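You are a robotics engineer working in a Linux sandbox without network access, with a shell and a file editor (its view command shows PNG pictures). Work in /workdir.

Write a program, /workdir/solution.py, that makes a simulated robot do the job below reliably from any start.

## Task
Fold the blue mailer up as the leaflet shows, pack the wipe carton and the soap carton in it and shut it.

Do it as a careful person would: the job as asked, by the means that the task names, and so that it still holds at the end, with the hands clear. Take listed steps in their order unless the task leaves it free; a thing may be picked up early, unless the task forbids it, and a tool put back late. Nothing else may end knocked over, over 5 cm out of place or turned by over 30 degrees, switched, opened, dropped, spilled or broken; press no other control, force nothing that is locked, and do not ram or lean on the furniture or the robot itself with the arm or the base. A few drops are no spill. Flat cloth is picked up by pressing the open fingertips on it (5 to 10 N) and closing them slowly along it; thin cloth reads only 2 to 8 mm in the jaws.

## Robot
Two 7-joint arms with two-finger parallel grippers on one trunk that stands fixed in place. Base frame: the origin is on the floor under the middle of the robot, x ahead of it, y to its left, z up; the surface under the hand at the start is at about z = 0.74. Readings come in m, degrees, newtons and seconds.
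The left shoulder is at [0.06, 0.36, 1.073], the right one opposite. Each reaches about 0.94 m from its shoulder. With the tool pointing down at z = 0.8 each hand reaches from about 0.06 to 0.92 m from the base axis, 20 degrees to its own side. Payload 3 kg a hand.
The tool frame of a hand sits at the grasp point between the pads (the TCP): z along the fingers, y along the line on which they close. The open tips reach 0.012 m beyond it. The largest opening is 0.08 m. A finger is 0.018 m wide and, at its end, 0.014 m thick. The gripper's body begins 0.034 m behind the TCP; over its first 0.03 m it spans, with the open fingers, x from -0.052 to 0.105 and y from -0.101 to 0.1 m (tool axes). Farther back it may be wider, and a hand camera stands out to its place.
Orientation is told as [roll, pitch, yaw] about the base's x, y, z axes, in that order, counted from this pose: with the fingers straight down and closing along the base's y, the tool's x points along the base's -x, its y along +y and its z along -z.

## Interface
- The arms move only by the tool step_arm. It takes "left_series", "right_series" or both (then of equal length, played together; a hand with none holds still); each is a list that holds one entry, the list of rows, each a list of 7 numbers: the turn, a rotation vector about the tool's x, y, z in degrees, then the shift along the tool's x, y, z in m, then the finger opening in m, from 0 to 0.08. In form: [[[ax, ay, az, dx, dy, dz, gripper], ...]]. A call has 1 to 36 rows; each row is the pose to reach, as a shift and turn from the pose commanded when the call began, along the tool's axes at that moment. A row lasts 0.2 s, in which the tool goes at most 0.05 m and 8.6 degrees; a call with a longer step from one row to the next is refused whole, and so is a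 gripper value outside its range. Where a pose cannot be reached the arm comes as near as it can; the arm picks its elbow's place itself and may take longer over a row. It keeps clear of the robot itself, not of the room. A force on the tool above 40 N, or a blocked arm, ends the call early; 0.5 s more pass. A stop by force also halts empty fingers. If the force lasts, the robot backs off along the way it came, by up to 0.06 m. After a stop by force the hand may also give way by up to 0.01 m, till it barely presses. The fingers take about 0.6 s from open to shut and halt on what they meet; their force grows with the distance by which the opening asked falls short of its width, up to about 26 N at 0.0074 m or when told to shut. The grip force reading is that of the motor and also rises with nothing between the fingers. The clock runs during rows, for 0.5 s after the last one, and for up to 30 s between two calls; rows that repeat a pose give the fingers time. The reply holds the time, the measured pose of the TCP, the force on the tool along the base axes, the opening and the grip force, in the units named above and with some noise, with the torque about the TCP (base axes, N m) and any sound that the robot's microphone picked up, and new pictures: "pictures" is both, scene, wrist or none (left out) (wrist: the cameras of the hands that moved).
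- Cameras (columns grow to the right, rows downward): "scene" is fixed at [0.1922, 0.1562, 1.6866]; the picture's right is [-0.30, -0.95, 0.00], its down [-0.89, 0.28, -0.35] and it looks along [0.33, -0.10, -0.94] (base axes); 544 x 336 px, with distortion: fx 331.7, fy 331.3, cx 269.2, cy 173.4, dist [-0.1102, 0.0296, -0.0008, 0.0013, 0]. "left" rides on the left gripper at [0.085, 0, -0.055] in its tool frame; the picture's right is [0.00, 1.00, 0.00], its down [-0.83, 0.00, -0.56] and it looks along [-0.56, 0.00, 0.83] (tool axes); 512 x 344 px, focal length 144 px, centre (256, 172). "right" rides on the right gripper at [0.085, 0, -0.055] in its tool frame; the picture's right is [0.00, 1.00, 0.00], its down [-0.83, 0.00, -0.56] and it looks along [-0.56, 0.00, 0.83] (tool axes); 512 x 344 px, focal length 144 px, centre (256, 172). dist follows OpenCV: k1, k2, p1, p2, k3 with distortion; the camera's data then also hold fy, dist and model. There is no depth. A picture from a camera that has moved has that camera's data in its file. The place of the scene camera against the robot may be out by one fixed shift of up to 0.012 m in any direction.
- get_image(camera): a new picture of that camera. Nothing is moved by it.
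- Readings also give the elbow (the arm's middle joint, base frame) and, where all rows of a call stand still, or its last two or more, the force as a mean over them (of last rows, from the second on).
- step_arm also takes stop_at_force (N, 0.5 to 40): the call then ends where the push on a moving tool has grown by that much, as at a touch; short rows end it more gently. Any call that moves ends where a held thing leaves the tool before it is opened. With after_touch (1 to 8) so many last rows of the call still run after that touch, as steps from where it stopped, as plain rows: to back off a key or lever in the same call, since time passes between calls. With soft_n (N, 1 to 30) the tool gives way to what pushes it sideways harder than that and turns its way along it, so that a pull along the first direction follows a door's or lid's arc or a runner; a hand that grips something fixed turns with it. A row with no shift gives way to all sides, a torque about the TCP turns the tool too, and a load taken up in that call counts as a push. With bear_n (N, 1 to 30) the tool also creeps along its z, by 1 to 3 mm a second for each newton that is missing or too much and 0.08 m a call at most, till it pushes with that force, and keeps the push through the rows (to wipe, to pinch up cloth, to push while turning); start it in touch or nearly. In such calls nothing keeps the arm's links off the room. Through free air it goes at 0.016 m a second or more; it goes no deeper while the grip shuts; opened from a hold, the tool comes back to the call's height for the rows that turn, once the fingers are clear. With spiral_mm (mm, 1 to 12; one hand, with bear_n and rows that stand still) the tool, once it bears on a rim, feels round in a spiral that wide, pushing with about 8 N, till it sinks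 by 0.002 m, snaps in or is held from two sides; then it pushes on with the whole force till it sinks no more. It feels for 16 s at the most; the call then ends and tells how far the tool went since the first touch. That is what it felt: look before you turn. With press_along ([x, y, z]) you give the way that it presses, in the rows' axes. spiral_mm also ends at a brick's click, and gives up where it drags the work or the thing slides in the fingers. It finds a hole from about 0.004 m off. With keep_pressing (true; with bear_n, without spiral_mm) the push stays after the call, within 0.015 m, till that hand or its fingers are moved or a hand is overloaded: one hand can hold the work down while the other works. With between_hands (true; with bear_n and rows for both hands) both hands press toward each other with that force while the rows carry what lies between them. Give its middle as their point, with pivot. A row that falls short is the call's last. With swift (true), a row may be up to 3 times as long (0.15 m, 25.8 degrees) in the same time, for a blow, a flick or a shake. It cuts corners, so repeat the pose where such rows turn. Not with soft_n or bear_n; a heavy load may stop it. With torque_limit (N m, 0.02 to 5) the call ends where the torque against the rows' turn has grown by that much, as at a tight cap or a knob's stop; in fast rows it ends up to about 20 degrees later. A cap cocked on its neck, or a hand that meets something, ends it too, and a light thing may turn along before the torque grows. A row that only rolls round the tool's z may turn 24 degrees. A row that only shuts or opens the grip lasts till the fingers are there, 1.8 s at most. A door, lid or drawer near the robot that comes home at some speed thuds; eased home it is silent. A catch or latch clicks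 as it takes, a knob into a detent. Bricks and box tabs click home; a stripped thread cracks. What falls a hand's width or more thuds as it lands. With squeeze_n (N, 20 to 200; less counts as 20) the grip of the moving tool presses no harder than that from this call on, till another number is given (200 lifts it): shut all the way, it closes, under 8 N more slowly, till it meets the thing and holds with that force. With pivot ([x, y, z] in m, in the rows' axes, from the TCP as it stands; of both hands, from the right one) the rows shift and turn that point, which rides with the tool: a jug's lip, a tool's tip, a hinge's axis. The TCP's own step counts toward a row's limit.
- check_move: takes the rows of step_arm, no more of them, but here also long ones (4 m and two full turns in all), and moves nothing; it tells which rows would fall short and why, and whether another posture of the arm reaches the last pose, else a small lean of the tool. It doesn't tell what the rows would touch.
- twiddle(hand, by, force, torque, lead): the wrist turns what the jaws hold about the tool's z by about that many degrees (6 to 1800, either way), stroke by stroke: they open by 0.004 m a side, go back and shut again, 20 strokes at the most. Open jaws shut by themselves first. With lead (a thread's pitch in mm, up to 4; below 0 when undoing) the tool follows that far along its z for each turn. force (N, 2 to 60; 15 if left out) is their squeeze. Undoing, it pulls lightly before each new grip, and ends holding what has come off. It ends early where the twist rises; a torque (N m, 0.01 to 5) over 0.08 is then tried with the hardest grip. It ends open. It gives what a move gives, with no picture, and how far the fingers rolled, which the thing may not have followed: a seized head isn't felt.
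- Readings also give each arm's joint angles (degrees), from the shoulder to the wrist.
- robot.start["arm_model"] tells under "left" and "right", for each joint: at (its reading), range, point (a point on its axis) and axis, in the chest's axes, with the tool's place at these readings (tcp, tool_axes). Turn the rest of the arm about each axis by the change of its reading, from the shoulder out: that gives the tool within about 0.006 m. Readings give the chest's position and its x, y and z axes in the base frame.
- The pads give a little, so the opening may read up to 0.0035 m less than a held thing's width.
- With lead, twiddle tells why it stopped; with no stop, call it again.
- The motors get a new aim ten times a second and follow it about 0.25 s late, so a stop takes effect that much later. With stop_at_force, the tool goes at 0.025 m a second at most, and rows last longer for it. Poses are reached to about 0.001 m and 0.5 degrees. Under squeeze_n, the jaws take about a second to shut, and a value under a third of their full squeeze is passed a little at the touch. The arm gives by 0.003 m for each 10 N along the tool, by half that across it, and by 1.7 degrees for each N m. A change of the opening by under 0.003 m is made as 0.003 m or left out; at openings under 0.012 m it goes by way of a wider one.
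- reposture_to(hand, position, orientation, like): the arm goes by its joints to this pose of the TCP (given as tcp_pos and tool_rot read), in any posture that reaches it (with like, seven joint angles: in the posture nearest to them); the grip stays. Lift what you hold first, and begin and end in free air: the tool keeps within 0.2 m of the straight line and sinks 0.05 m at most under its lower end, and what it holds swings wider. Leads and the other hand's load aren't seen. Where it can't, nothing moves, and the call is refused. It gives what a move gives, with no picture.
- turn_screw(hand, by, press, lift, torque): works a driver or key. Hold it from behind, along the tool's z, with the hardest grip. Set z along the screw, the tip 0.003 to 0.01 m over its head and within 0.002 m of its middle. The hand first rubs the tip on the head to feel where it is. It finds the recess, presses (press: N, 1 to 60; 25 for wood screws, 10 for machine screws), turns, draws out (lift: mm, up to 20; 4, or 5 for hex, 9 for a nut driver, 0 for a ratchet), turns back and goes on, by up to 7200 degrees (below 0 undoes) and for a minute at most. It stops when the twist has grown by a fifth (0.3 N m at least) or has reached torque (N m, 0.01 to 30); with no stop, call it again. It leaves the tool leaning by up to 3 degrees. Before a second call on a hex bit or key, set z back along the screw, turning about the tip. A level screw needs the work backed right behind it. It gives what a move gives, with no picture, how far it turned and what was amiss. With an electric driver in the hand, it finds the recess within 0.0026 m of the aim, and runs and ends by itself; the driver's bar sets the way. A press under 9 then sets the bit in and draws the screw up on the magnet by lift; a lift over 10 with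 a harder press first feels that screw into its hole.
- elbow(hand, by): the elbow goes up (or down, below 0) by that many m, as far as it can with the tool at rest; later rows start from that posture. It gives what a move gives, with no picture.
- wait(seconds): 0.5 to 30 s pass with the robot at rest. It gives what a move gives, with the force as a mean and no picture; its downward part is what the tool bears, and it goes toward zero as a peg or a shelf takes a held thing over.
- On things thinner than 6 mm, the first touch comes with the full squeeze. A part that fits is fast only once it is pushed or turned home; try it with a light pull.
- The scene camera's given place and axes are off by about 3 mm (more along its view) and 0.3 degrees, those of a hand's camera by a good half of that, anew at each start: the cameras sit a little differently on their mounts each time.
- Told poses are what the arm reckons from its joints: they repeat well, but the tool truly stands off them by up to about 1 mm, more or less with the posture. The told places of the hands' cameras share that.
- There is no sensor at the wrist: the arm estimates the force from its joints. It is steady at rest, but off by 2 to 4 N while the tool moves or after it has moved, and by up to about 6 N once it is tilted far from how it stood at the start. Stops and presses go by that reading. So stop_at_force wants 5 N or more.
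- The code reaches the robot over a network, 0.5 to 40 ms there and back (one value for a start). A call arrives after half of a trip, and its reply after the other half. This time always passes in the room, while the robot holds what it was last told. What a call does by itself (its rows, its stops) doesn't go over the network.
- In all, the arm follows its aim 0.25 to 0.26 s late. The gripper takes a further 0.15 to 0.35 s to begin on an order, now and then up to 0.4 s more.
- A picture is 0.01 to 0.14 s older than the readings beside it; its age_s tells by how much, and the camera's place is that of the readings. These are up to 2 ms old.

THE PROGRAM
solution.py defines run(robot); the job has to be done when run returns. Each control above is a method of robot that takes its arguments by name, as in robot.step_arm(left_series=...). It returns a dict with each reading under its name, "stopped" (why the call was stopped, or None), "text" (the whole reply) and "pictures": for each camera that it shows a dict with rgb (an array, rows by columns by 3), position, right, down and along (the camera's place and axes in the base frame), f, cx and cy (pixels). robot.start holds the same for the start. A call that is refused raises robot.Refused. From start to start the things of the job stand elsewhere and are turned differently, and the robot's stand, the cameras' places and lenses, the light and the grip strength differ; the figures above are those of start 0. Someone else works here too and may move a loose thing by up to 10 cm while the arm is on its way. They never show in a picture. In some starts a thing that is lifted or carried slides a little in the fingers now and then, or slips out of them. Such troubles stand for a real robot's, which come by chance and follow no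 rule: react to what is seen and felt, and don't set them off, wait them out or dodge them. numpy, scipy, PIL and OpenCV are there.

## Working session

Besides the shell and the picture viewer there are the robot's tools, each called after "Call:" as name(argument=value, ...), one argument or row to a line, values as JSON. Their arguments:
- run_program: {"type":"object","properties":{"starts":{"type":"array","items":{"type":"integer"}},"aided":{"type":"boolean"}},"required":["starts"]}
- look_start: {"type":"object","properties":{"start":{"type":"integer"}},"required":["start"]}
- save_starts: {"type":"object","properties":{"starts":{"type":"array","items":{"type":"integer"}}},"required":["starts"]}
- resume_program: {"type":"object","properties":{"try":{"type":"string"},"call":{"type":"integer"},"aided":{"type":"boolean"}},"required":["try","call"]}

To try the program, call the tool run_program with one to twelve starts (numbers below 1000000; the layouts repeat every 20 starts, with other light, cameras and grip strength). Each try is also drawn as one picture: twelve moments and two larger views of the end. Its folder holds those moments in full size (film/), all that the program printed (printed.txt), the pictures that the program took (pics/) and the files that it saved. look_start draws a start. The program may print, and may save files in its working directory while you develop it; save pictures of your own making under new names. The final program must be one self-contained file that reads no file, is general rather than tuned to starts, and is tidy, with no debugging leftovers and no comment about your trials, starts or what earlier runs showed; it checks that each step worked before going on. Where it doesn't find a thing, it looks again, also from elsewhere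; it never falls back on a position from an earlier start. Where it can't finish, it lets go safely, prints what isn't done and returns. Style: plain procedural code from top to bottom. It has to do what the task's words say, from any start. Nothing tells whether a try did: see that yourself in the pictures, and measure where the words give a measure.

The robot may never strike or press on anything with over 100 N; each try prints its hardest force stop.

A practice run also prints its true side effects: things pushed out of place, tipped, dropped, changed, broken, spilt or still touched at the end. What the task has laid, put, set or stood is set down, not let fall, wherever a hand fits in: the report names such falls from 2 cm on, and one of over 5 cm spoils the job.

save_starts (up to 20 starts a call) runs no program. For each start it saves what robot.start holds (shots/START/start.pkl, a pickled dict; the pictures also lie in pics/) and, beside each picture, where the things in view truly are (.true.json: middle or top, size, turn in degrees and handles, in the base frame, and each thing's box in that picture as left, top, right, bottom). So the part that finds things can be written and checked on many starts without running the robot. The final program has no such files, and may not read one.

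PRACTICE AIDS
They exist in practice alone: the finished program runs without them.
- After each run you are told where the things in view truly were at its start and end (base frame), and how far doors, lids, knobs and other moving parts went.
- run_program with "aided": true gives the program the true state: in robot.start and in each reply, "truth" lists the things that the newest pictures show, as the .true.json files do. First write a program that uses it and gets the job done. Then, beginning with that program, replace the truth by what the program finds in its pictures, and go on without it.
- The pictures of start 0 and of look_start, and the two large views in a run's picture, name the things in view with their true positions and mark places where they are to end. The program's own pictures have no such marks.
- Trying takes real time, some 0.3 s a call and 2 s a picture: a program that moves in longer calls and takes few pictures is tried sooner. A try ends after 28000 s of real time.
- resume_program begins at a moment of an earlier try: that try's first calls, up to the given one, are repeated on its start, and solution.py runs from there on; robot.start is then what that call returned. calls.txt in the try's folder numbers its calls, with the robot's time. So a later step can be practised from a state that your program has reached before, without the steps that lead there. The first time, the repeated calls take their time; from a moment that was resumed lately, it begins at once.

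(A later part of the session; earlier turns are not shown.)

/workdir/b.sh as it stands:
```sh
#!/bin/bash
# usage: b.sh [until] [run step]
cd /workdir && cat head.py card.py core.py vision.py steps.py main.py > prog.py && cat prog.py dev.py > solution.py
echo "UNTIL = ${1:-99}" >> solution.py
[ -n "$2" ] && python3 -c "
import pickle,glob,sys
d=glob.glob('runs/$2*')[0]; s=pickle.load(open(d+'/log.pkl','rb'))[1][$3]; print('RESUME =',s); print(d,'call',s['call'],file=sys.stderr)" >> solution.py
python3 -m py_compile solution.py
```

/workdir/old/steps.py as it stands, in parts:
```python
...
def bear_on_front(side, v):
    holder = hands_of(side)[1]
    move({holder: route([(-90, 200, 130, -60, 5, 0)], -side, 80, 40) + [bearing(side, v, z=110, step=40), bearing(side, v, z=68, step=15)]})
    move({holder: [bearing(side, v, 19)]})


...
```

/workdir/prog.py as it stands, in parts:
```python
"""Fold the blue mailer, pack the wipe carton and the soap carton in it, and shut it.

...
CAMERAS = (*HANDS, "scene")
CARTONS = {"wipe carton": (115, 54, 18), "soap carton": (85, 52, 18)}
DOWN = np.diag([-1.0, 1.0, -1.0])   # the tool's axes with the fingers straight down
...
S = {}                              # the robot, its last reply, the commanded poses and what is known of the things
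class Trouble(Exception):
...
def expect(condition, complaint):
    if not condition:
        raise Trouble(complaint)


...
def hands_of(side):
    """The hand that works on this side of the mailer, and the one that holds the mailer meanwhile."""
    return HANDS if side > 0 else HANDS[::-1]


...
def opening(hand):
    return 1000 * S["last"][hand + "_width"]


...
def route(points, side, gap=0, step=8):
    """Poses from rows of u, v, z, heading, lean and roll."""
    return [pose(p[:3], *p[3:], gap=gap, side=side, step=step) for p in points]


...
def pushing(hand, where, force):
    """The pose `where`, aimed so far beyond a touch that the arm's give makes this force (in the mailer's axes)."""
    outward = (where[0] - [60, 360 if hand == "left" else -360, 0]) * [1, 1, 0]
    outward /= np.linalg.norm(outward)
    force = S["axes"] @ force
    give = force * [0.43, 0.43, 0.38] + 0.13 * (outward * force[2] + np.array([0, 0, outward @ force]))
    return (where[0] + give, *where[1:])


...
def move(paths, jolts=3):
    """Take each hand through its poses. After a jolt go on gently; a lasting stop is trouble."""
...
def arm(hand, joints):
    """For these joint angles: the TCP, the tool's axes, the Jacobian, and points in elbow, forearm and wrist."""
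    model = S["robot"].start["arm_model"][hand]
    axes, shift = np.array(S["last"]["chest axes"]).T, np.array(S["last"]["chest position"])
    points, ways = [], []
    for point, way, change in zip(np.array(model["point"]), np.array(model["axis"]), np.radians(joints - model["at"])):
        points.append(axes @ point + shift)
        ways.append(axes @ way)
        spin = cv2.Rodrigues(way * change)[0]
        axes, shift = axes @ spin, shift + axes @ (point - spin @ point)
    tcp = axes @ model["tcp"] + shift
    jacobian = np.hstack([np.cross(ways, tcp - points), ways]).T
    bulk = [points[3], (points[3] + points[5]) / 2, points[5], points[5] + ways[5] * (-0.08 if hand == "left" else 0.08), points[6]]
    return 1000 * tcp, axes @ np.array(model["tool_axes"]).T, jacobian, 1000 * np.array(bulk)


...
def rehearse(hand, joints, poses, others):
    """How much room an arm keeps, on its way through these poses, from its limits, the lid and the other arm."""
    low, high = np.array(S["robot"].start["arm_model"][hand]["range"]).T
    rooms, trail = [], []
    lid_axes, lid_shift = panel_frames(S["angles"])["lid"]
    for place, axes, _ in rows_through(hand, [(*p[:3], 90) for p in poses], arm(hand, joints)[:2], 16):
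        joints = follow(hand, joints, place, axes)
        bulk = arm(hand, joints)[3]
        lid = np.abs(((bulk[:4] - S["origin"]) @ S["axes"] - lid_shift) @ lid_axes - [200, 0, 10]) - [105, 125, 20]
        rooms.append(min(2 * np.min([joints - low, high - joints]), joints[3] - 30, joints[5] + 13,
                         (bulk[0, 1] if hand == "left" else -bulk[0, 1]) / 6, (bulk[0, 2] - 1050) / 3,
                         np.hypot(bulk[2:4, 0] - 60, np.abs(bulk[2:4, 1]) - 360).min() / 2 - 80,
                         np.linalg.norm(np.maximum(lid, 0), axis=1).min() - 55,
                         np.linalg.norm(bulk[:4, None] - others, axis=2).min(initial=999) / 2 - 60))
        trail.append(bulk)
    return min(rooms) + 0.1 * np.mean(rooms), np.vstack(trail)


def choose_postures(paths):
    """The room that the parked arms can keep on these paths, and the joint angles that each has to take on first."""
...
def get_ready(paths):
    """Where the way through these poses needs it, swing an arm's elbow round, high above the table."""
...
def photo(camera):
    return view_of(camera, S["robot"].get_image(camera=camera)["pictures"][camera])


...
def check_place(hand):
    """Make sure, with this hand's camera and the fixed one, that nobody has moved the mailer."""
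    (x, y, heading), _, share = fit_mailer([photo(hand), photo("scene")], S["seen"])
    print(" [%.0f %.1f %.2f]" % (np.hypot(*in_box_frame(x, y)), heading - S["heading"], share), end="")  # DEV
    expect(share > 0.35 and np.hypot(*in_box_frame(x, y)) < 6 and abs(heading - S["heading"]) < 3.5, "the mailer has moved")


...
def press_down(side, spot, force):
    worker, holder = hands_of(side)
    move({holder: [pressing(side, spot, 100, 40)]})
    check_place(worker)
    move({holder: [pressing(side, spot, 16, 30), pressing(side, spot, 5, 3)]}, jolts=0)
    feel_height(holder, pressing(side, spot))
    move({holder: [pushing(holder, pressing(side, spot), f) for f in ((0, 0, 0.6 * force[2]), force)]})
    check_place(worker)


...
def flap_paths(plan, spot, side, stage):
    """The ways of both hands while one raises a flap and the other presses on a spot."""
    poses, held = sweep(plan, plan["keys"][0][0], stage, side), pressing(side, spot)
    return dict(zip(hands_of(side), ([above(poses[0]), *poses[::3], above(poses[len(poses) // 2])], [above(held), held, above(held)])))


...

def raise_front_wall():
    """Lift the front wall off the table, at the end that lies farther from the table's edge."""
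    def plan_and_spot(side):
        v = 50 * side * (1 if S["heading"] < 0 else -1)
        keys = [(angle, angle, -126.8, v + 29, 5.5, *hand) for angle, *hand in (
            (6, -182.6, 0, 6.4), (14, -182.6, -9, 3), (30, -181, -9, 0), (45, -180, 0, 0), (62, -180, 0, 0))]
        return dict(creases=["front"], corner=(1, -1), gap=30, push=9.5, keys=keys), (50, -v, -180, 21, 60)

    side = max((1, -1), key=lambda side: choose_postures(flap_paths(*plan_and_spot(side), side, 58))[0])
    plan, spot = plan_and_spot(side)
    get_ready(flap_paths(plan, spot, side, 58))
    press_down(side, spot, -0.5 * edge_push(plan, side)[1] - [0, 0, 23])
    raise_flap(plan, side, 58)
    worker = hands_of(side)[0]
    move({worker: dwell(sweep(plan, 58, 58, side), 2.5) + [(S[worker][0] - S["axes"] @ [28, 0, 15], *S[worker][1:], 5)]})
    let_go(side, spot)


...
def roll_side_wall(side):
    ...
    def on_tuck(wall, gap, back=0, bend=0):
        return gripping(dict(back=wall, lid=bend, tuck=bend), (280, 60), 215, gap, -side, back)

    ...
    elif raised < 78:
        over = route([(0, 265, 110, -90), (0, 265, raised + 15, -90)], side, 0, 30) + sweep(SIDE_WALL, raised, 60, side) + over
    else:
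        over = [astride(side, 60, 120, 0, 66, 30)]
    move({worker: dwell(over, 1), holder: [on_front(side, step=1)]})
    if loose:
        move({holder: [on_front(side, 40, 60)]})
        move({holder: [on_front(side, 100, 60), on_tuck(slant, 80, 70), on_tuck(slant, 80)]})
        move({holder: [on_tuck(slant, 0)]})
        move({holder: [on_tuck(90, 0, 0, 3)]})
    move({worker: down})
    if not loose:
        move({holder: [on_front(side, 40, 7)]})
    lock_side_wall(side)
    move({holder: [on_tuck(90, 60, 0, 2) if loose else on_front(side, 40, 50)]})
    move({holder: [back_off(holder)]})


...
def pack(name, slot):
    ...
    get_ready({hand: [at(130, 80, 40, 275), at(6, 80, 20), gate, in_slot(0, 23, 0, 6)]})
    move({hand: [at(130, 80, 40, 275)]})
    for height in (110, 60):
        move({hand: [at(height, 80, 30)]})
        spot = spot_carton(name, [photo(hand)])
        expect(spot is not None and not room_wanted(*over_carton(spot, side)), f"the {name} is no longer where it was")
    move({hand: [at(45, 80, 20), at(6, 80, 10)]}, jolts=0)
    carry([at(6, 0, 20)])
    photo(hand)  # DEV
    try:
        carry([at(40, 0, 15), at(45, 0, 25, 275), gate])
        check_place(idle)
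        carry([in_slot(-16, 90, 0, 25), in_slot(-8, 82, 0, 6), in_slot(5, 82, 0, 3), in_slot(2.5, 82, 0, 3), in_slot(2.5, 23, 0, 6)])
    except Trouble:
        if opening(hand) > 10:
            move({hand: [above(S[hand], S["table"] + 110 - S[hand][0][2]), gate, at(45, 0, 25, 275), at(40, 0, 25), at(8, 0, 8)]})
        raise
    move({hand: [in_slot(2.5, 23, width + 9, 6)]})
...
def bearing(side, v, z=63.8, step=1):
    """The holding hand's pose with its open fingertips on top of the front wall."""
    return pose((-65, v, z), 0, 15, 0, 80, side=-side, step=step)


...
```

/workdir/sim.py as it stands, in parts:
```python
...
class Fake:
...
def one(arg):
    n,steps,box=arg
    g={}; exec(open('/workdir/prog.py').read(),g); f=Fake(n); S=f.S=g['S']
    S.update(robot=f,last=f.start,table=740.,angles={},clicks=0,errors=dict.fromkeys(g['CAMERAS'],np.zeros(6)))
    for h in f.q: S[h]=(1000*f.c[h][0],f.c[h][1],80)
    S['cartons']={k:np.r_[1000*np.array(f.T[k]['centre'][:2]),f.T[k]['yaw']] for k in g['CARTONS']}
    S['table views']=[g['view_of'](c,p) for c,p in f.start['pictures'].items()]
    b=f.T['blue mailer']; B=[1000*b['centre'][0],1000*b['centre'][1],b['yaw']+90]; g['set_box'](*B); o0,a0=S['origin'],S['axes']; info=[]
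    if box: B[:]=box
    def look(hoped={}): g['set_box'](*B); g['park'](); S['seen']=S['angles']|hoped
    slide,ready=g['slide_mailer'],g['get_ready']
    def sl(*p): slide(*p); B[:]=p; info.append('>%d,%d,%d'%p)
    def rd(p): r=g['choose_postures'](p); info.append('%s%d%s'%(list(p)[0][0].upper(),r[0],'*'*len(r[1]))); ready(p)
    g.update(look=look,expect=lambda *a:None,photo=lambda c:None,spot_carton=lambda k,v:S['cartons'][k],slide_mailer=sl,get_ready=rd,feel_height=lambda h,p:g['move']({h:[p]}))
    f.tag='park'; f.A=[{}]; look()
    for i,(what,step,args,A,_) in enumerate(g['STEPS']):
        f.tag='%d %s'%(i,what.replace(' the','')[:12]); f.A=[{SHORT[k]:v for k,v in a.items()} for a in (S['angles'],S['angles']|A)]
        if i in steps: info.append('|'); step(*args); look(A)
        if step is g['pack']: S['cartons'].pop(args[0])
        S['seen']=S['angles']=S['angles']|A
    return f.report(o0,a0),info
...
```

```bash
cd /workdir && python3 - <<'E'
s=open('core.py').read()
s=s.replace('''                         np.hypot(bulk[2:4, 0] - 60, np.abs(bulk[2:4, 1]) - 360).min() / 2 - 80,
''','''                         np.linalg.norm((bulk[2:4] - SHOULDERS[hand]) * [1, 1, 0.8], axis=1).min() / 2 - 100,
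''')
s=s.replace('''(where[0] - [60, 360 if hand == "left" else -360, 0])''','''(where[0] - SHOULDERS[hand])''')
s=s.replace("from its limits, the lid and the other arm.","from its limits, its shoulder, the lid and the other arm.")
open('core.py','w').write(s)
s=open('head.py').read()
s=s.replace('''CARTONS =''','''SHOULDERS = {"left": (60, 360, 1073), "right": (60, -360, 1073)}
CARTONS =''')
open('head.py','w').write(s)
s=open('steps.py').read()
a=s.index('    def plan_and_spot(side):'); b=s.index('    get_ready(flap_paths(plan, spot, side, 58))')
s=s[:a]+'''    ways = []
    for face, side in product((1, -1), repeat=2):
        v = 50 * side * (1 if S["heading"] < 0 else -1)
        keys = [(angle, angle, -126.8, v + 29 * face, 5.5, -90 - face * (90 + skew), -face * lean, roll) for angle, skew, lean, roll in (
            (6, 2.6, 0, 6.4), (14, 2.6, 9, 3), (30, 1, 9, 0), (45, 0, 0, 0), (62, 0, 0, 0))]
        ways.append((dict(creases=["front"], corner=(face, -1), gap=30, push=9.5, keys=keys), (50, -v, -180, 21, 60), side))
    plan, spot, side = max(ways, key=lambda way: choose_postures(flap_paths(*way, 58))[0])
'''+s[b:]
s=s.replace('''    worker, holder = hands_of(side)
    move({holder: route([(-90, 200, 130, -60, 5)], -side, 80, 40) + [bearing(side, v, 110, 40), bearing(side, v, 75, 15)]})
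    check_place(worker)
''','''    holder = hands_of(side)[1]
    check_place(holder)
    move({holder: route([(-90, 200, 130, -60, 5)], -side, 80, 40) + [bearing(side, v, 110, 40), bearing(side, v, 75, 15)]}, jolts=0)
''')
s=s.replace('''        move({holder: [on_tuck(slant, 0)]})
''','''        move({holder: [on_tuck(slant, 0)]})
        expect(1 < opening(holder) < 6, "the tuck flap is not between the fingers")
''')
s=s.replace('    photo(hand)  # DEV\n','')
open('steps.py','w').write(s)
s=open('sim.py').read()
s=s.replace("g.update(look=look,","g.update(check_place=lambda h:None,look=look,")
open('sim.py','w').write(s)
E
./b.sh; cat > t15.py <<'E'
import sim,numpy as np,multiprocessing as mp
def job(n):
    g={}; src=open('prog.py').read().replace("    plan, spot, side = max(ways","    return [(w[0]['corner'][0],w[2],choose_postures(flap_paths(*w, 58))) for w in ways]\n    plan, spot, side = max(ways"); exec(src,g); f=sim.Fake(n); S=f.S=g['S']
    S.update(robot=f,last=f.start,table=740.,angles={},clicks=0,cartons={})
    for h in f.q: S[h]=(1000*f.c[h][0],f.c[h][1],80)
    b=f.T['blue mailer']; g['set_box'](1000*b['centre'][0],1000*b['centre'][1],b['yaw']+90); g['park']()
    return '%2d '%n+' '.join('%-22s'%('f%+d %s %3d %s'%(a,' LR'[s],r[0],','.join(h[0]+'%d'%q[4] for h,q in r[1].items()))) for a,s,r in g['raise_front_wall']())
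print(*mp.Pool(2).map(job,range(20)),sep='\n')
E
time OMP_NUM_THREADS=1 python3 t15.py
```

```text
 0 f+1 L -17 l-36         f+1 R   0 l-49         f-1 L   5 l33,r-40     f-1 R   1 l-49        
 1 f+1 L  20 r-50         f+1 R  11 r-32,l-36    f-1 L  20 r-50         f-1 R  18 r40,l-43    
 2 f+1 L  22 l42,r-37     f+1 R  19 r-37,l-33    f-1 L  20 l42,r-37     f-1 R  19 r-37,l-33   
 3 f+1 L   9 l-30,r-31    f+1 R  22 r44,l-39     f-1 L   7 l-39,r-31    f-1 R  19 r39,l-39    
 4 f+1 L  22 r-49         f+1 R  19 r-31,l-37    f-1 L  22 r-49         f-1 R  18 l-37        
 5 f+1 L   9 l-34,r-36    f+1 R  25 l-48         f-1 L  15 l40,r-36     f-1 R  23 l-43        
 6 f+1 L -15 l-50         f+1 R  -4 l-50         f-1 L   8 l32,r-40     f-1 R  -1 l-57        
 7 f+1 L  23 l39,r-38     f+1 R  22 r45,l-34     f-1 L  18 r-38         f-1 R  20 r-38,l-32   
 8 f+1 L  15 l-49,r-28    f+1 R  12 l-49         f-1 L  13 r-28         f-1 R  13 r-36,l-49   
 9 f+1 L   0 r-37         f+1 R  21 l-40         f-1 L   2 l43,r-37     f-1 R  21 r-31,l-40   
10 f+1 L  24 r-46         f+1 R   6 r-33,l-37    f-1 L  27 r-46         f-1 R  17 r42,l-37    
11 f+1 L  27 l-40,r-38    f+1 R  23 l-40         f-1 L  27 l-40,r-38    f-1 R  23 l-40        
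12 f+1 L  -3 l10          f+1 R -16 r-25,l-42    f-1 L   7 l26,r-38     f-1 R -11 l-52        
13 f+1 L  23 l-54,r-30    f+1 R  18 r-31,l-48    f-1 L  20 r-30         f-1 R  18 r-31,l-48   
14 f+1 L  23 r-39         f+1 R  20 r-39,l-39    f-1 L  23 r-39         f-1 R  21 l-39        
15 f+1 L  19 l-40,r-28    f+1 R  20 l-40         f-1 L  20 l-50,r-28    f-1 R  20 l-40        
16 f+1 L  23 l-32,r-31    f+1 R  21 r40,l-46     f-1 L  23 r-31         f-1 R  19 l-46        
17 f+1 L  24 l-33,r-35    f+1 R  13 l-44         f-1 L  23 l27,r-35     f-1 R  15 l-53        
18 f+1 L -11 l-45,r-26    f+1 R  14 l-45         f-1 L  13 l38,r-42     f-1 R  14 l-45        
19 f+1 L  28 l-32,r-27    f+1 R  13 l-43         f-1 L  28 l-58,r-27    f-1 R  14 r-27,l-43   
real	0m12.028s
user	0m20.262s
sys	0m0.214s
```

Call:
run_program(
  starts=[200,212,209,201],
  aided=true,
)

```text
start 200: the program ran to its end; ended at 753 s after 356 calls; force stops 0; side effects: none; picture: runs/056_start200/film.png
truly, at the start (base frame, m): blue mailer middle [0.433, 0.153, 0.741], turned -115.0 degrees; wipe carton middle [0.698, 0.298, 0.749], turned -179.0 degrees; blue mailer inside top [0.437, 0.152, 0.743], turned -115.0 degrees; soap carton middle [0.604, -0.175, 0.749], turned -128.0 degrees; blue mailer left inner wall middle [0.518, 0.339, 0.741], turned to 0.0 degrees (shut 90.0, open 0.0); blue mailer left wall top middle [0.504, 0.308, 0.741], turned to 0.0 degrees (shut 90.0, open 0.0); blue mailer left outer wall middle [0.489, 0.276, 0.741], turned to 0.0 degrees (shut 90.0, open 0.0); yellow t-shirt middle [0.571, 0.499, 0.772], its own corners (two of the hem, then the upper outer ends) [[0.492, 0.495, 0.741], [0.564, 0.503, 0.741], [0.62, 0.401, 0.741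], [0.516, 0.576, 0.741]], the middle of its top edge [0.655, 0.477, 0.745], 20% lying open; blue mailer left front ear middle [0.401, 0.31, 0.741], turned to -0.0 degrees (shut 90.0, open 0.0); blue mailer left back ear middle [0.572, 0.231, 0.741], turned to 0.0 degrees (shut 90.0, open 0.0); blue mailer right lid wing middle [0.558, -0.031, 0.741], turned to 0.0 degrees (shut 90.0, open 0.0); blue mailer tuck flap middle [0.687, 0.036, 0.741], turned to -0.0 degrees (shut 90.0, open 0.0); blue mailer left lid wing middle [0.655, 0.178, 0.741], turned to 0.0 degrees (shut 90.0, open 0.0); blue mailer right back ear middle [0.465, -0.003, 0.741], turned to 0.0 degrees (shut 90.0, open 0.0); blue mailer front wall middle [0.346, 0.193, 0.741], turned to 0.0 degrees (shut 90.0, open 0.0); blue mailer lid middle [0.605, 0.074, 0.741], turned to -0.0 degrees (shut 90.0, open 0.0)
truly, at the end (base frame, m): blue mailer right wall top middle [0.429, -0.1, 0.805], turned to 87.6 degrees (shut 90.0, open 0.0); blue mailer left wall top middle [0.426, 0.1, 0.804], turned to 90.7 degrees (shut 90.0, open 0.0); blue mailer right outer wall middle [0.429, -0.104, 0.773], turned to 89.6 degrees (shut 90.0, open 0.0); blue mailer left outer wall middle [0.426, 0.103, 0.773], turned to 89.6 degrees (shut 90.0, open 0.0); blue mailer right inner wall middle [0.429, -0.097, 0.774], turned to 91.8 degrees (shut 90.0, open 0.0); blue mailer left inner wall middle [0.426, 0.096, 0.773], turned to 88.6 degrees (shut 90.0, open 0.0); blue mailer lid middle [0.428, 0.0, 0.802], turned to 90.9 degrees (shut 90.0, open 0.0); blue mailer front wall middle [0.363, -0.001, 0.773], turned to 89.3 degrees (shut 90.0, open 0.0); blue mailer back wall middle [0.491, 0.001, 0.773], turned to 91.2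 degrees (shut 90.0, open 0.0); yellow t-shirt middle [0.571, 0.499, 0.772], its own corners (two of the hem, then the upper outer ends) [[0.492, 0.495, 0.741], [0.564, 0.503, 0.741], [0.62, 0.401, 0.741], [0.516, 0.576, 0.741]], the middle of its top edge [0.655, 0.477, 0.745], 20% lying open
truly, parts that move: blue mailer left inner wall turns from 90 (shut) to 0 (open) degrees: 0 at the start, 0 to 98.3 on the way, 88.6 at the end; blue mailer left wall top turns from 90 (shut) to 0 (open) degrees: 0 at the start, -0.2 to 98.2 on the way, 90.7 at the end; blue mailer left outer wall turns from 90 (shut) to 0 (open) degrees: 0 at the start, 0 to 89.9 on the way, 89.6 at the end; blue mailer left front ear turns from 90 (shut) to 0 (open) degrees: -0 at the start, -10.9 to 142 on the way, 89.6 at the end; blue mailer left back ear turns from 90 (shut) to 0 (open) degrees: 0 at the start, -1.1 to 143.6 on the way, 89.6 at the end; blue mailer right lid wing turns from 90 (shut) to 0 (open) degrees: 0 at the start, 0 to 154.1 on the way, 89.9 at the end; blue mailer tuck flap turns from 90 (shut) to 0 (open) degrees: -0 at the start, -0.8 to 154.9 on the way, 90.2 at the end; blue mailer left lid wing turns from 90 (shut) to 0 (open) degrees: 0 at the start, 0 to 155.9 on the way, 90.4 at the end
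   [431 153 -25] e [-1.8 -0.2  0.3] q0.82 c2
0 raise front wall @4 t6 [0 0.0 0.89] [0 -0.0 0.89]   [433 153 -25] e [-0.8 -0.2 -0.1] fw 27/26 q0.93 c2
1 crease front wall @34 t63 [0 0.0 0.93] [0 0.0 0.88]   [435 152 -24] e [-0.8 -0.   0.6] fw 84/82 lfe -1/-1 rfe 1/-1 q0.94 c2
2 raise back wall @50 t98 [0 0.0 0.88] [0 0.1 0.91]   [435 152 -25] e [-0.1  0.2  0.1] bw 44/43 l -0/1 tf 3/-0 q0.94 c2
3 centre mailer @81 t162 [1 -0.1 0.91]   [438  30   0] e [0.3 0.3 0.2] q0.89 c2
4 crease back wall @93 t177 [0 0.0 0.84] [0 0.0 0.83]   [438  30   0] e [0.3 0.5 0.1] bw 77/76 q0.90 c2
5 fold left ears @109 t216 [1 0.2 0.89] [1 0.3 0.88]   [438  30   0] e [-0.4 -0.1  0.1] lfe 85/81 lbe 91/82 q0.97 c2
6 fold right ears @127 t263 [0 0.0 0.95] [1 -0.0 0.95]   [438  29   0] e [ 0.2 -0.7  0.4] rfe 61/83 rbe 89/82 q0.97 c2
7 roll right wall @148 t313 [0 -0.0 0.95] !180 heard: click, click
   [438  37   0] e [-0.9 -0.6  0.5] row 89/90 rwt 90/88 riw 90/91 fw 90/88 bw 91/91 q0.96 c2
8 roll left wall @188 t402 [1 -0.1 0.91] !215 heard: click, click
   [438  32   1] e [ 0.2 -0.7 -0.5] low 88/90 lwt 113/91 liw 74/88 q0.95 c2
9 pack wipe carton @223 t475 [1 0.2 0.95]   [444  34   0] e [-0.1  0.6 -0. ] q0.98 c2
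10 pack soap carton @243 t510 [1 0.1 0.91]   [444  79   0] e [-1.  -0.2  0.2] q0.96 c2
 [1 -0.2 0.93]   [444  79   0] e [-0.9  0.   0.3] q0.96 c2
11 centre packed mailer @275 t553 [1 -0.1 0.93]   [445   0   0] e [-0.3 -0.   0.3] q0.96 c2
12 bend tuck flap @287 t566 [1 0.0 0.97]   [445   0   0] e [-0.9  0.2  0.3] tf 91/91 q0.98 c2
13 bend left wing @310 t631 [1 -0.0 0.97]   [445   1   0] e [-0.8  1.   0. ] llw 100/91 q0.96 c2
14 bend right wing @324 t672 [1 -0.1 0.94]   [446   0   0] e [-0.4  0.   0.2] rlw 112/90 q0.95 c2
15 shut lid @341 t721   [427   0   1] e [-0.3 -0.3 -0.1] l 90/91 q0.96 c0
The mailer is folded, packed and shut.

start 212: the program ran to its end; ended at 723 s after 338 calls; force stops 0; side effects: none; picture: runs/056_start212/film.png
truly, at the start (base frame, m): blue mailer middle [0.44, 0.17, 0.741], turned -128.0 degrees; wipe carton middle [0.703, 0.28, 0.749], turned 122.0 degrees; blue mailer inside top [0.444, 0.167, 0.743], turned -128.0 degrees; soap carton middle [0.67, -0.184, 0.749], turned 168.0 degrees; blue mailer right lid wing middle [0.519, -0.039, 0.741], turned to 0.0 degrees (shut 90.0, open 0.0); blue mailer right back ear middle [0.435, 0.01, 0.741], turned to 0.0 degrees (shut 90.0, open 0.0); yellow t-shirt middle [0.571, 0.5, 0.772], its own corners (two of the hem, then the upper outer ends) [[0.492, 0.495, 0.741], [0.564, 0.504, 0.741], [0.62, 0.401, 0.741], [0.516, 0.576, 0.741]], the middle of its top edge [0.655, 0.477, 0.745], 20% lying open; blue mailer lid middle [0.59, 0.053, 0.741], turned to -0.0 degrees (shut 90.0, open 0.0); blue mailer left inner wall middle [0.566, 0.33, 0.741], turned to 0.0 degrees (shut 90.0, open 0.0); blue mailer left front ear middle [0.446, 0.329, 0.741], turned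 to -0.0 degrees (shut 90.0, open 0.0); blue mailer left wall top middle [0.545, 0.303, 0.741], turned to 0.0 degrees (shut 90.0, open 0.0); blue mailer right wall top middle [0.336, 0.036, 0.741], turned to 0.0 degrees (shut 90.0, open 0.0); blue mailer right outer wall middle [0.357, 0.064, 0.741], turned to 0.0 degrees (shut 90.0, open 0.0); blue mailer right inner wall middle [0.314, 0.009, 0.741], turned to 0.0 degrees (shut 90.0, open 0.0); blue mailer back wall middle [0.516, 0.111, 0.741], turned to -0.0 degrees (shut 90.0, open 0.0); blue mailer left outer wall middle [0.524, 0.276, 0.741], turned to 0.0 degrees (shut 90.0, open 0.0)
truly, at the end (base frame, m): blue mailer right wall top middle [0.425, -0.1, 0.805], turned to 86.6 degrees (shut 90.0, open 0.0); blue mailer left wall top middle [0.424, 0.101, 0.805], turned to 89.8 degrees (shut 90.0, open 0.0); blue mailer right outer wall middle [0.425, -0.103, 0.773], turned to 89.6 degrees (shut 90.0, open 0.0); blue mailer left outer wall middle [0.424, 0.104, 0.773], turned to 89.6 degrees (shut 90.0, open 0.0); blue mailer right inner wall middle [0.425, -0.096, 0.774], turned to 92.7 degrees (shut 90.0, open 0.0); blue mailer left lid wing middle [0.424, 0.093, 0.779], turned to 89.1 degrees (shut 90.0, open 0.0); blue mailer left inner wall middle [0.424, 0.097, 0.774], turned to 89.6 degrees (shut 90.0, open 0.0); blue mailer lid middle [0.425, 0.001, 0.802], turned to 90.9 degrees (shut 90.0, open 0.0); blue mailer tuck flap middle [0.364, 0.0, 0.772], turned to 90.1 degrees (shut 90.0, open 0.0); blue mailer back wall middle [0.488, 0.001, 0.773], turned to 91.1 degrees (shut 90.0, open 0.0); blue mailer front wall middle [0.36, 0.0, 0.773], turned to 89.3 degrees (shut 90.0, open 0.0); yellow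 t-shirt middle [0.571, 0.5, 0.772], its own corners (two of the hem, then the upper outer ends) [[0.492, 0.495, 0.741], [0.564, 0.504, 0.741], [0.62, 0.401, 0.741], [0.516, 0.576, 0.741]], the middle of its top edge [0.655, 0.477, 0.745], 20% lying open
truly, parts that move: blue mailer right lid wing turns from 90 (shut) to 0 (open) degrees: 0 at the start, 0 to 153.2 on the way, 89.2 at the end; blue mailer right back ear turns from 90 (shut) to 0 (open) degrees: 0 at the start, -3 to 143.1 on the way, 89.6 at the end; blue mailer lid turns from 90 (shut) to 0 (open) degrees: -0 at the start, -3.3 to 90.9 on the way, 90.9 at the end; blue mailer left inner wall turns from 90 (shut) to 0 (open) degrees: 0 at the start, 0 to 112.1 on the way, 89.6 at the end; blue mailer left front ear turns from 90 (shut) to 0 (open) degrees: -0 at the start, -12.2 to 143.2 on the way, 89.6 at the end; blue mailer left wall top turns from 90 (shut) to 0 (open) degrees: 0 at the start, -0.4 to 98 on the way, 89.8 at the end; blue mailer right wall top turns from 90 (shut) to 0 (open) degrees: 0 at the start, -0.3 to 87.3 on the way, 86.6 at the end; blue mailer right outer wall turns from 90 (shut) to 0 (open) degrees: 0 at the start, 0 to 90.1 on the way, 89.6 at the end
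   [440 169 -38] e [ 0.4 -0.8  0.1] q0.86 c2
0 raise front wall @4 t7 [0 -0.0 0.86] [0 -0.0 0.87]   [441 169 -38] e [-0.1 -0.  -0.3] fw 27/26 q0.90 c2
1 crease front wall @34 t62 [0 -0.1 0.90] [0 -0.0 0.89]   [442 168 -38] e [ 0.2 -0.5  0.1] fw 84/82 lfe -1/-1 rfe 0/-1 q0.93 c2
2 raise back wall @53 t107 [0 -0.0 0.89] [0 -0.0 0.89]   [441 168 -37] e [-0.3  0.3  0. ] bw 43/42 l 0/1 tf 1/0 q0.91 c2
3 centre mailer @82 t166 [0 0.0 0.89]   [438  30   0] e [-0.1  0.1 -0.2] q0.92 c2
4 crease back wall @94 t182 [0 0.0 0.88] [0 -0.0 0.89]   [438  30   0] e [ 0.1  0.3 -0.2] bw 77/76 q0.93 c2
5 fold left ears @113 t228 [1 0.1 0.89] [0 0.1 0.87]   [439  31   0] e [-0.5  0.5 -0.4] lfe 89/82 lbe 91/82 q0.93 c2
6 fold right ears @131 t275 [1 -0.1 0.92] [1 -0.1 0.92]   [439  31   0] e [ 0.2  0.6 -0.1] rfe 94/82 rbe 89/82 q0.92 c2
7 roll right wall @149 t321 [1 -0.1 0.91] !178 heard: click, click
   [442  37   0] e [ 0.4 -0.8  0.4] row 89/90 rwt 90/87 riw 90/92 fw 90/88 bw 93/91 q0.94 c2
8 roll left wall @185 t401 [0 0.1 0.83] !212 heard: click, click
   [443  33   1] e [ 0.6 -0.3  0.5] low 88/90 lwt 97/90 liw 93/89 q0.84 c2
9 pack wipe carton @220 t475 [1 -0.3 0.90]   [450  34   0] e [ 1.  -0.5 -0. ] q0.84 c2
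10 pack soap carton @240 t506 [2 0.1 0.83]   [450  33   0] e [ 0.6 -0.6 -0.1] q0.83 c2
11 centre packed mailer @260 t537 [1 0.0 0.80]   [445   0   0] e [ 0.5 -0.6  0.2] q0.88 c2
12 bend tuck flap @272 t549 [1 -0.2 0.81]   [444   0   0] e [-0.5 -0.   0.2] tf 90/90 q0.86 c1
13 bend left wing @295 t611 [1 -0.4 0.81]   [445   1   0] e [ 0.4 -0.4 -0.1] llw 94/89 q0.88 c1
14 bend right wing @309 t651 [3 0.4 0.84]   [446   1   0] e [-0.2 -0.1 -0.1] rlw 128/89 q0.81 c1
15 shut lid @323 t691   [425   2   0] e [-0.1  0.6  0.3] l 90/91 q0.89 c0
The mailer is folded, packed and shut.

start 209: the program ran to its end; ended at 750 s after 355 calls; force stops 0; side effects: none; picture: runs/056_start209/film.png
truly, at the start (base frame, m): blue mailer middle [0.39, 0.02, 0.741], turned -96.0 degrees; wipe carton middle [0.553, 0.263, 0.749], turned 18.0 degrees; blue mailer inside top [0.394, 0.019, 0.743], turned -96.0 degrees; soap carton middle [0.586, -0.223, 0.749], turned 156.0 degrees; yellow t-shirt middle [0.521, 0.45, 0.772], its own corners (two of the hem, then the upper outer ends) [[0.442, 0.445, 0.741], [0.514, 0.454, 0.741], [0.57, 0.351, 0.741], [0.466, 0.526, 0.741]], the middle of its top edge [0.605, 0.427, 0.745], 20% lying open; blue mailer left inner wall middle [0.413, 0.222, 0.741], turned to 0.0 degrees (shut 90.0, open 0.0); blue mailer left wall top middle [0.409, 0.188, 0.741], turned to 0.0 degrees (shut 90.0, open 0.0); blue mailer left back ear middle [0.498, 0.137, 0.741], turned to 0.0 degrees (shut 90.0, open 0.0); blue mailer left outer wall middle [0.405, 0.154, 0.741], turned to 0.0 degrees (shut 90.0, open 0.0); blue mailer right lid wing middle [0.566, -0.117, 0.741], turned to 0.0 degrees (shut 90.0, open 0.0); blue mailer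 left lid wing middle [0.592, 0.113, 0.741], turned to 0.0 degrees (shut 90.0, open 0.0); blue mailer right back ear middle [0.469, -0.119, 0.741], turned to 0.0 degrees (shut 90.0, open 0.0); blue mailer right inner wall middle [0.367, -0.183, 0.741], turned to 0.0 degrees (shut 90.0, open 0.0); blue mailer left front ear middle [0.311, 0.158, 0.741], turned to -0.0 degrees (shut 90.0, open 0.0); blue mailer right wall top middle [0.371, -0.149, 0.741], turned to 0.0 degrees (shut 90.0, open 0.0); blue mailer right outer wall middle [0.375, -0.115, 0.741], turned to 0.0 degrees (shut 90.0, open 0.0)
truly, at the end (base frame, m): blue mailer right wall top middle [0.424, -0.101, 0.805], turned to 88.2 degrees (shut 90.0, open 0.0); blue mailer left wall top middle [0.422, 0.099, 0.805], turned to 90.4 degrees (shut 90.0, open 0.0); blue mailer right outer wall middle [0.424, -0.104, 0.773], turned to 89.6 degrees (shut 90.0, open 0.0); blue mailer left outer wall middle [0.422, 0.103, 0.773], turned to 89.6 degrees (shut 90.0, open 0.0); blue mailer right inner wall middle [0.424, -0.097, 0.774], turned to 91.2 degrees (shut 90.0, open 0.0); blue mailer left lid wing middle [0.422, 0.091, 0.779], turned to 90.0 degrees (shut 90.0, open 0.0); blue mailer left inner wall middle [0.422, 0.096, 0.773], turned to 89.0 degrees (shut 90.0, open 0.0); yellow t-shirt middle [0.521, 0.45, 0.772], its own corners (two of the hem, then the upper outer ends) [[0.442, 0.445, 0.741], [0.514, 0.454, 0.741], [0.57, 0.351, 0.741], [0.466, 0.526, 0.741]], the middle of its top edge [0.605, 0.427, 0.745], 20% lying open; blue mailer lid middle [0.423, -0.001, 0.802], turned to 90.9 degrees (shut 90.0, open 0.0); blue mailer front wall middle [0.359, -0.001, 0.773], turned to 89.3 degrees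 (shut 90.0, open 0.0)
truly, parts that move: blue mailer left inner wall turns from 90 (shut) to 0 (open) degrees: 0 at the start, 0 to 102.6 on the way, 89 at the end; blue mailer left wall top turns from 90 (shut) to 0 (open) degrees: 0 at the start, -0.4 to 98 on the way, 90.4 at the end; blue mailer left back ear turns from 90 (shut) to 0 (open) degrees: 0 at the start, -3 to 143.1 on the way, 89.6 at the end; blue mailer left outer wall turns from 90 (shut) to 0 (open) degrees: 0 at the start, 0 to 89.9 on the way, 89.6 at the end; blue mailer right lid wing turns from 90 (shut) to 0 (open) degrees: 0 at the start, 0 to 153.7 on the way, 89.2 at the end; blue mailer left lid wing turns from 90 (shut) to 0 (open) degrees: 0 at the start, 0 to 154.8 on the way, 90 at the end; blue mailer right back ear turns from 90 (shut) to 0 (open) degrees: 0 at the start, -1.2 to 143.8 on the way, 89.6 at the end; blue mailer right inner wall turns from 90 (shut) to 0 (open) degrees: 0 at the start, 0 to 112 on the way, 91.2 at the end
   [390  20  -7] e [-0.4  0.4 -0.6] q0.90 c2
0 raise front wall @4 t6 [0 -0.0 0.91] [0 0.0 0.90]   [390  19  -6] e [-0.4  0.3 -0.3] fw 29/28 q0.93 c2
1 crease front wall @35 t66 [0 -0.0 0.90] [0 0.0 0.91]   [391  19  -6] e [-0.6  0.3  0. ] fw 85/83 lfe -1/-1 rfe -1/-1 q0.94 c2
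2 raise back wall @51 t101 [0 -0.0 0.90] [0 0.0 0.90]   [391  20  -6] e [-0.3  0.7 -0.3] bw 44/43 l -1/1 tf 1/0 q0.94 c2
3 centre mailer @76 t152 [0 0.1 0.89]   [417   0   4] e [-0.  -0.3  0.1] q0.96 c2
4 crease back wall @88 t166 [0 -0.1 0.96] [0 -0.1 0.97]   [417   0   4] e [ 0.6 -0.2 -0. ] bw 77/76 q0.95 c2
5 fold left ears @107 t212 [1 0.3 0.92] [1 0.4 0.95]   [417   0   3] e [-0.   0.1 -0.5] lfe 89/83 lbe 88/82 q0.95 c2
6 fold right ears @128 t264 [1 0.1 0.95] [0 -0.0 0.95]   [416  -1   4] e [-0.7 -0.5 -0.4] rfe 89/83 rbe 93/82 q0.96 c2
7 roll right wall @149 t312 [0 0.1 0.95] !179 heard: click, click
   [419   4   4] e [-0.1  0.8 -0.4] row 89/90 rwt 108/89 riw 80/91 fw 90/88 bw 93/91 q0.88 c2
8 roll left wall @187 t402 [1 0.4 0.84] !214 heard: click, click
   [419  -4   4] e [-0.6 -0.8 -0.3] low 89/90 lwt 96/90 liw 93/89 q0.90 c2
9 pack wipe carton @222 t476 [0 -0.1 0.86]   [424  -2   3] e [-0.3  0.6 -0.7] q0.90 c2
10 pack soap carton @242 t511 [0 0.0 0.87]   [422  23   3] e [-0.6  0.6  0.3] q0.92 c2
 [0 0.2 0.89]   [422  22   3] e [-0.9 -0.1  0.4] q0.91 c2
11 centre packed mailer @274 t555 [1 -0.0 0.88]   [445   0   0] e [-0.5  0.1  0.2] q0.89 c2
12 bend tuck flap @286 t568 [1 0.0 0.88]   [445   0   0] e [-0.3  0.   0.1] tf 78/91 q0.91 c2
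13 bend left wing @309 t631 [1 -0.1 0.87]   [444   1   0] e [-0.9  0.8  0.2] llw 140/90 q0.90 c2
14 bend right wing @323 t670 [0 0.1 0.86]   [445  -1   0] e [-0.3 -0.8  0.1] rlw 124/89 q0.89 c2
15 shut lid @340 t719   [423   0   1] e [-0.1  1.2 -0.4] l 90/91 q0.90 c0
The mailer is folded, packed and shut.

start 201: the program ran to its end; ended at 710 s after 345 calls; force stops 0; side effects: none; picture: runs/056_start201/film.png
truly, at the start (base frame, m): blue mailer middle [0.437, -0.04, 0.741], turned -78.0 degrees; wipe carton middle [0.692, 0.226, 0.749], turned 105.0 degrees; blue mailer inside top [0.441, -0.039, 0.743], turned -78.0 degrees; soap carton middle [0.655, -0.265, 0.749], turned 4.0 degrees; blue mailer right inner wall middle [0.479, -0.24, 0.741], turned to 0.0 degrees (shut 90.0, open 0.0); blue mailer right back ear middle [0.556, -0.147, 0.741], turned to 0.0 degrees (shut 90.0, open 0.0); blue mailer right wall top middle [0.472, -0.206, 0.741], turned to 0.0 degrees (shut 90.0, open 0.0); blue mailer left lid wing middle [0.6, 0.112, 0.741], turned to 0.0 degrees (shut 90.0, open 0.0); blue mailer right lid wing middle [0.647, -0.114, 0.741], turned to 0.0 degrees (shut 90.0, open 0.0); blue mailer right outer wall middle [0.465, -0.172, 0.741], turned to 0.0 degrees (shut 90.0, open 0.0); blue mailer left back ear middle [0.503, 0.105, 0.741], turned to 0.0 degrees (shut 90.0, open 0.0); blue mailer tuck flap middle [0.711, 0.018, 0.741], turned to -0.0 degrees (shut 90.0, open 0.0); blue mailer lid middle [0.622, -0.001, 0.741], turned to -0.0 degrees (shut 90.0, open 0.0); yellow t-shirt middle [0.571, 0.4, 0.772], its own corners (two of the hem, then the upper outer ends) [[0.492, 0.395, 0.741], [0.564, 0.404, 0.741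], [0.62, 0.301, 0.741], [0.516, 0.476, 0.741]], the middle of its top edge [0.655, 0.377, 0.745], 20% lying open; blue mailer right front ear middle [0.371, -0.185, 0.741], turned to -0.0 degrees (shut 90.0, open 0.0); blue mailer back wall middle [0.531, -0.02, 0.741], turned to -0.0 degrees (shut 90.0, open 0.0)
truly, at the end (base frame, m): blue mailer right wall top middle [0.43, -0.099, 0.805], turned to 87.7 degrees (shut 90.0, open 0.0); blue mailer left wall top middle [0.431, 0.101, 0.805], turned to 90.4 degrees (shut 90.0, open 0.0); blue mailer right outer wall middle [0.43, -0.102, 0.773], turned to 89.6 degrees (shut 90.0, open 0.0); blue mailer left outer wall middle [0.431, 0.105, 0.773], turned to 89.6 degrees (shut 90.0, open 0.0); blue mailer right inner wall middle [0.43, -0.095, 0.774], turned to 91.6 degrees (shut 90.0, open 0.0); blue mailer left lid wing middle [0.43, 0.093, 0.779], turned to 89.1 degrees (shut 90.0, open 0.0); blue mailer left inner wall middle [0.431, 0.097, 0.773], turned to 88.9 degrees (shut 90.0, open 0.0); yellow t-shirt middle [0.571, 0.4, 0.772], its own corners (two of the hem, then the upper outer ends) [[0.492, 0.395, 0.741], [0.564, 0.404, 0.741], [0.62, 0.301, 0.741], [0.516, 0.476, 0.741]], the middle of its top edge [0.655, 0.377, 0.745], 20% lying open; blue mailer lid middle [0.431, 0.001, 0.802], turned to 90.9 degrees (shut 90.0, open 0.0); blue mailer front wall middle [0.366, 0.001, 0.773], turned to 89.2 degrees (shut 90.0, open 0.0); blue mailer back wall middle [0.494, 0.001, 0.773], turned to 91.2 degrees (shut 90.0, open 0.0)
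truly, parts that move: blue mailer right inner wall turns from 90 (shut) to 0 (open) degrees: 0 at the start, 0 to 110.5 on the way, 91.6 at the end; blue mailer right back ear turns from 90 (shut) to 0 (open) degrees: 0 at the start, -1.2 to 143.2 on the way, 89.6 at the end; blue mailer right wall top turns from 90 (shut) to 0 (open) degrees: 0 at the start, -0.4 to 88.3 on the way, 87.7 at the end; blue mailer left lid wing turns from 90 (shut) to 0 (open) degrees: 0 at the start, 0 to 153.6 on the way, 89.1 at the end; blue mailer right lid wing turns from 90 (shut) to 0 (open) degrees: 0 at the start, 0 to 154.5 on the way, 89.9 at the end; blue mailer right outer wall turns from 90 (shut) to 0 (open) degrees: 0 at the start, 0 to 90 on the way, 89.6 at the end; blue mailer left back ear turns from 90 (shut) to 0 (open) degrees: 0 at the start, -3.1 to 143.5 on the way, 89.6 at the end; blue mailer tuck flap turns from 90 (shut) to 0 (open) degrees: -0 at the start, -0.7 to 154.9 on the way, 90 at the end
   [437 -41  12] e [ 0.3 -1.4 -0.1] q0.83 c2
0 raise front wall @4 t6 [0 -0.0 0.97] [0 -0.0 0.95]   [436 -40  12] e [-0.8  0.1 -0.3] fw 28/28 q0.97 c2
1 crease front wall @31 t56 [0 0.0 0.96] [0 0.0 0.95]   [439 -39  11] e [-0.4  0.5  0.2] fw 84/82 lfe -1/-1 rfe -1/-1 q0.96 c2
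2 raise back wall @47 t90 [0 0.1 0.96] [0 0.1 0.96]   [437 -40  10] e [-0.1  1.1  0.4] bw 43/42 l -1/1 tf 3/-0 q0.95 c2
3 centre mailer @73 t142 [1 0.1 0.95]   [438   0   0] e [0.  0.2 0. ] q0.97 c2
4 crease back wall @85 t155 [0 0.0 0.98] [0 0.0 0.97]   [438  -1   0] e [-0.2 -0.6  0. ] bw 77/76 q0.98 c2
5 fold left ears @104 t199 [0 0.2 0.97] [0 0.1 0.97]   [438   0   0] e [-1.1  0.  -0.2] lfe 89/82 lbe 90/82 q0.99 c2
6 fold right ears @125 t247 [1 -0.3 0.99] [1 -0.3 0.99]   [439   0   0] e [-0.4 -0.2  0. ] rfe 89/83 rbe 92/82 q0.99 c2
7 roll right wall @143 t292 [1 -0.2 0.98] !172 heard: click, click
   [442   6   0] e [-1.  -0.3  0.2] row 89/90 rwt 94/88 riw 90/91 fw 91/88 bw 91/91 q0.98 c2
8 roll left wall @180 t370 [0 0.1 0.99] !210 heard: click, click
   [442  -1   0] e [-0.9 -0.3  0.4] low 89/90 lwt 117/91 liw 67/89 q0.98 c2
9 pack wipe carton @218 t451 [0 0.1 0.98]   [448   0   0] e [-0.2  0.7 -0.5] q0.98 c1
10 pack soap carton @238 t481Trying to pack the soap carton: the soap carton is not in the hand
   [447   0  -1] e [-0.5  1.  -0.5] q0.98 c1
 [0 0.0 0.98]   [448   0   0] e [-0.4  0.8 -0.5] q0.98 c2
11 centre packed mailer @272 t529   [448   0   0] e [-0.4  0.9 -0.5] q0.98 c2
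12 bend tuck flap @276 t531 [0 0.1 0.98]   [448   0  -1] e [ 0.  -0.1 -0.6] tf 91/90 q0.97 c2
13 bend left wing @299 t592 [0 0.1 0.96]   [448   0  -1] e [-0.9  0.1  0.2] llw 95/89 q0.98 c2
14 bend right wing @313 t632 [0 0.0 0.95]   [448   0  -1] e [-0.8  0.5  0.3] rlw 96/90 q0.96 c1
15 shut lid @330 t679   [430   1   0] e [-0.5  0.4 -0.2] l 90/91 q0.97 c0
The mailer is folded, packed and shut.
```

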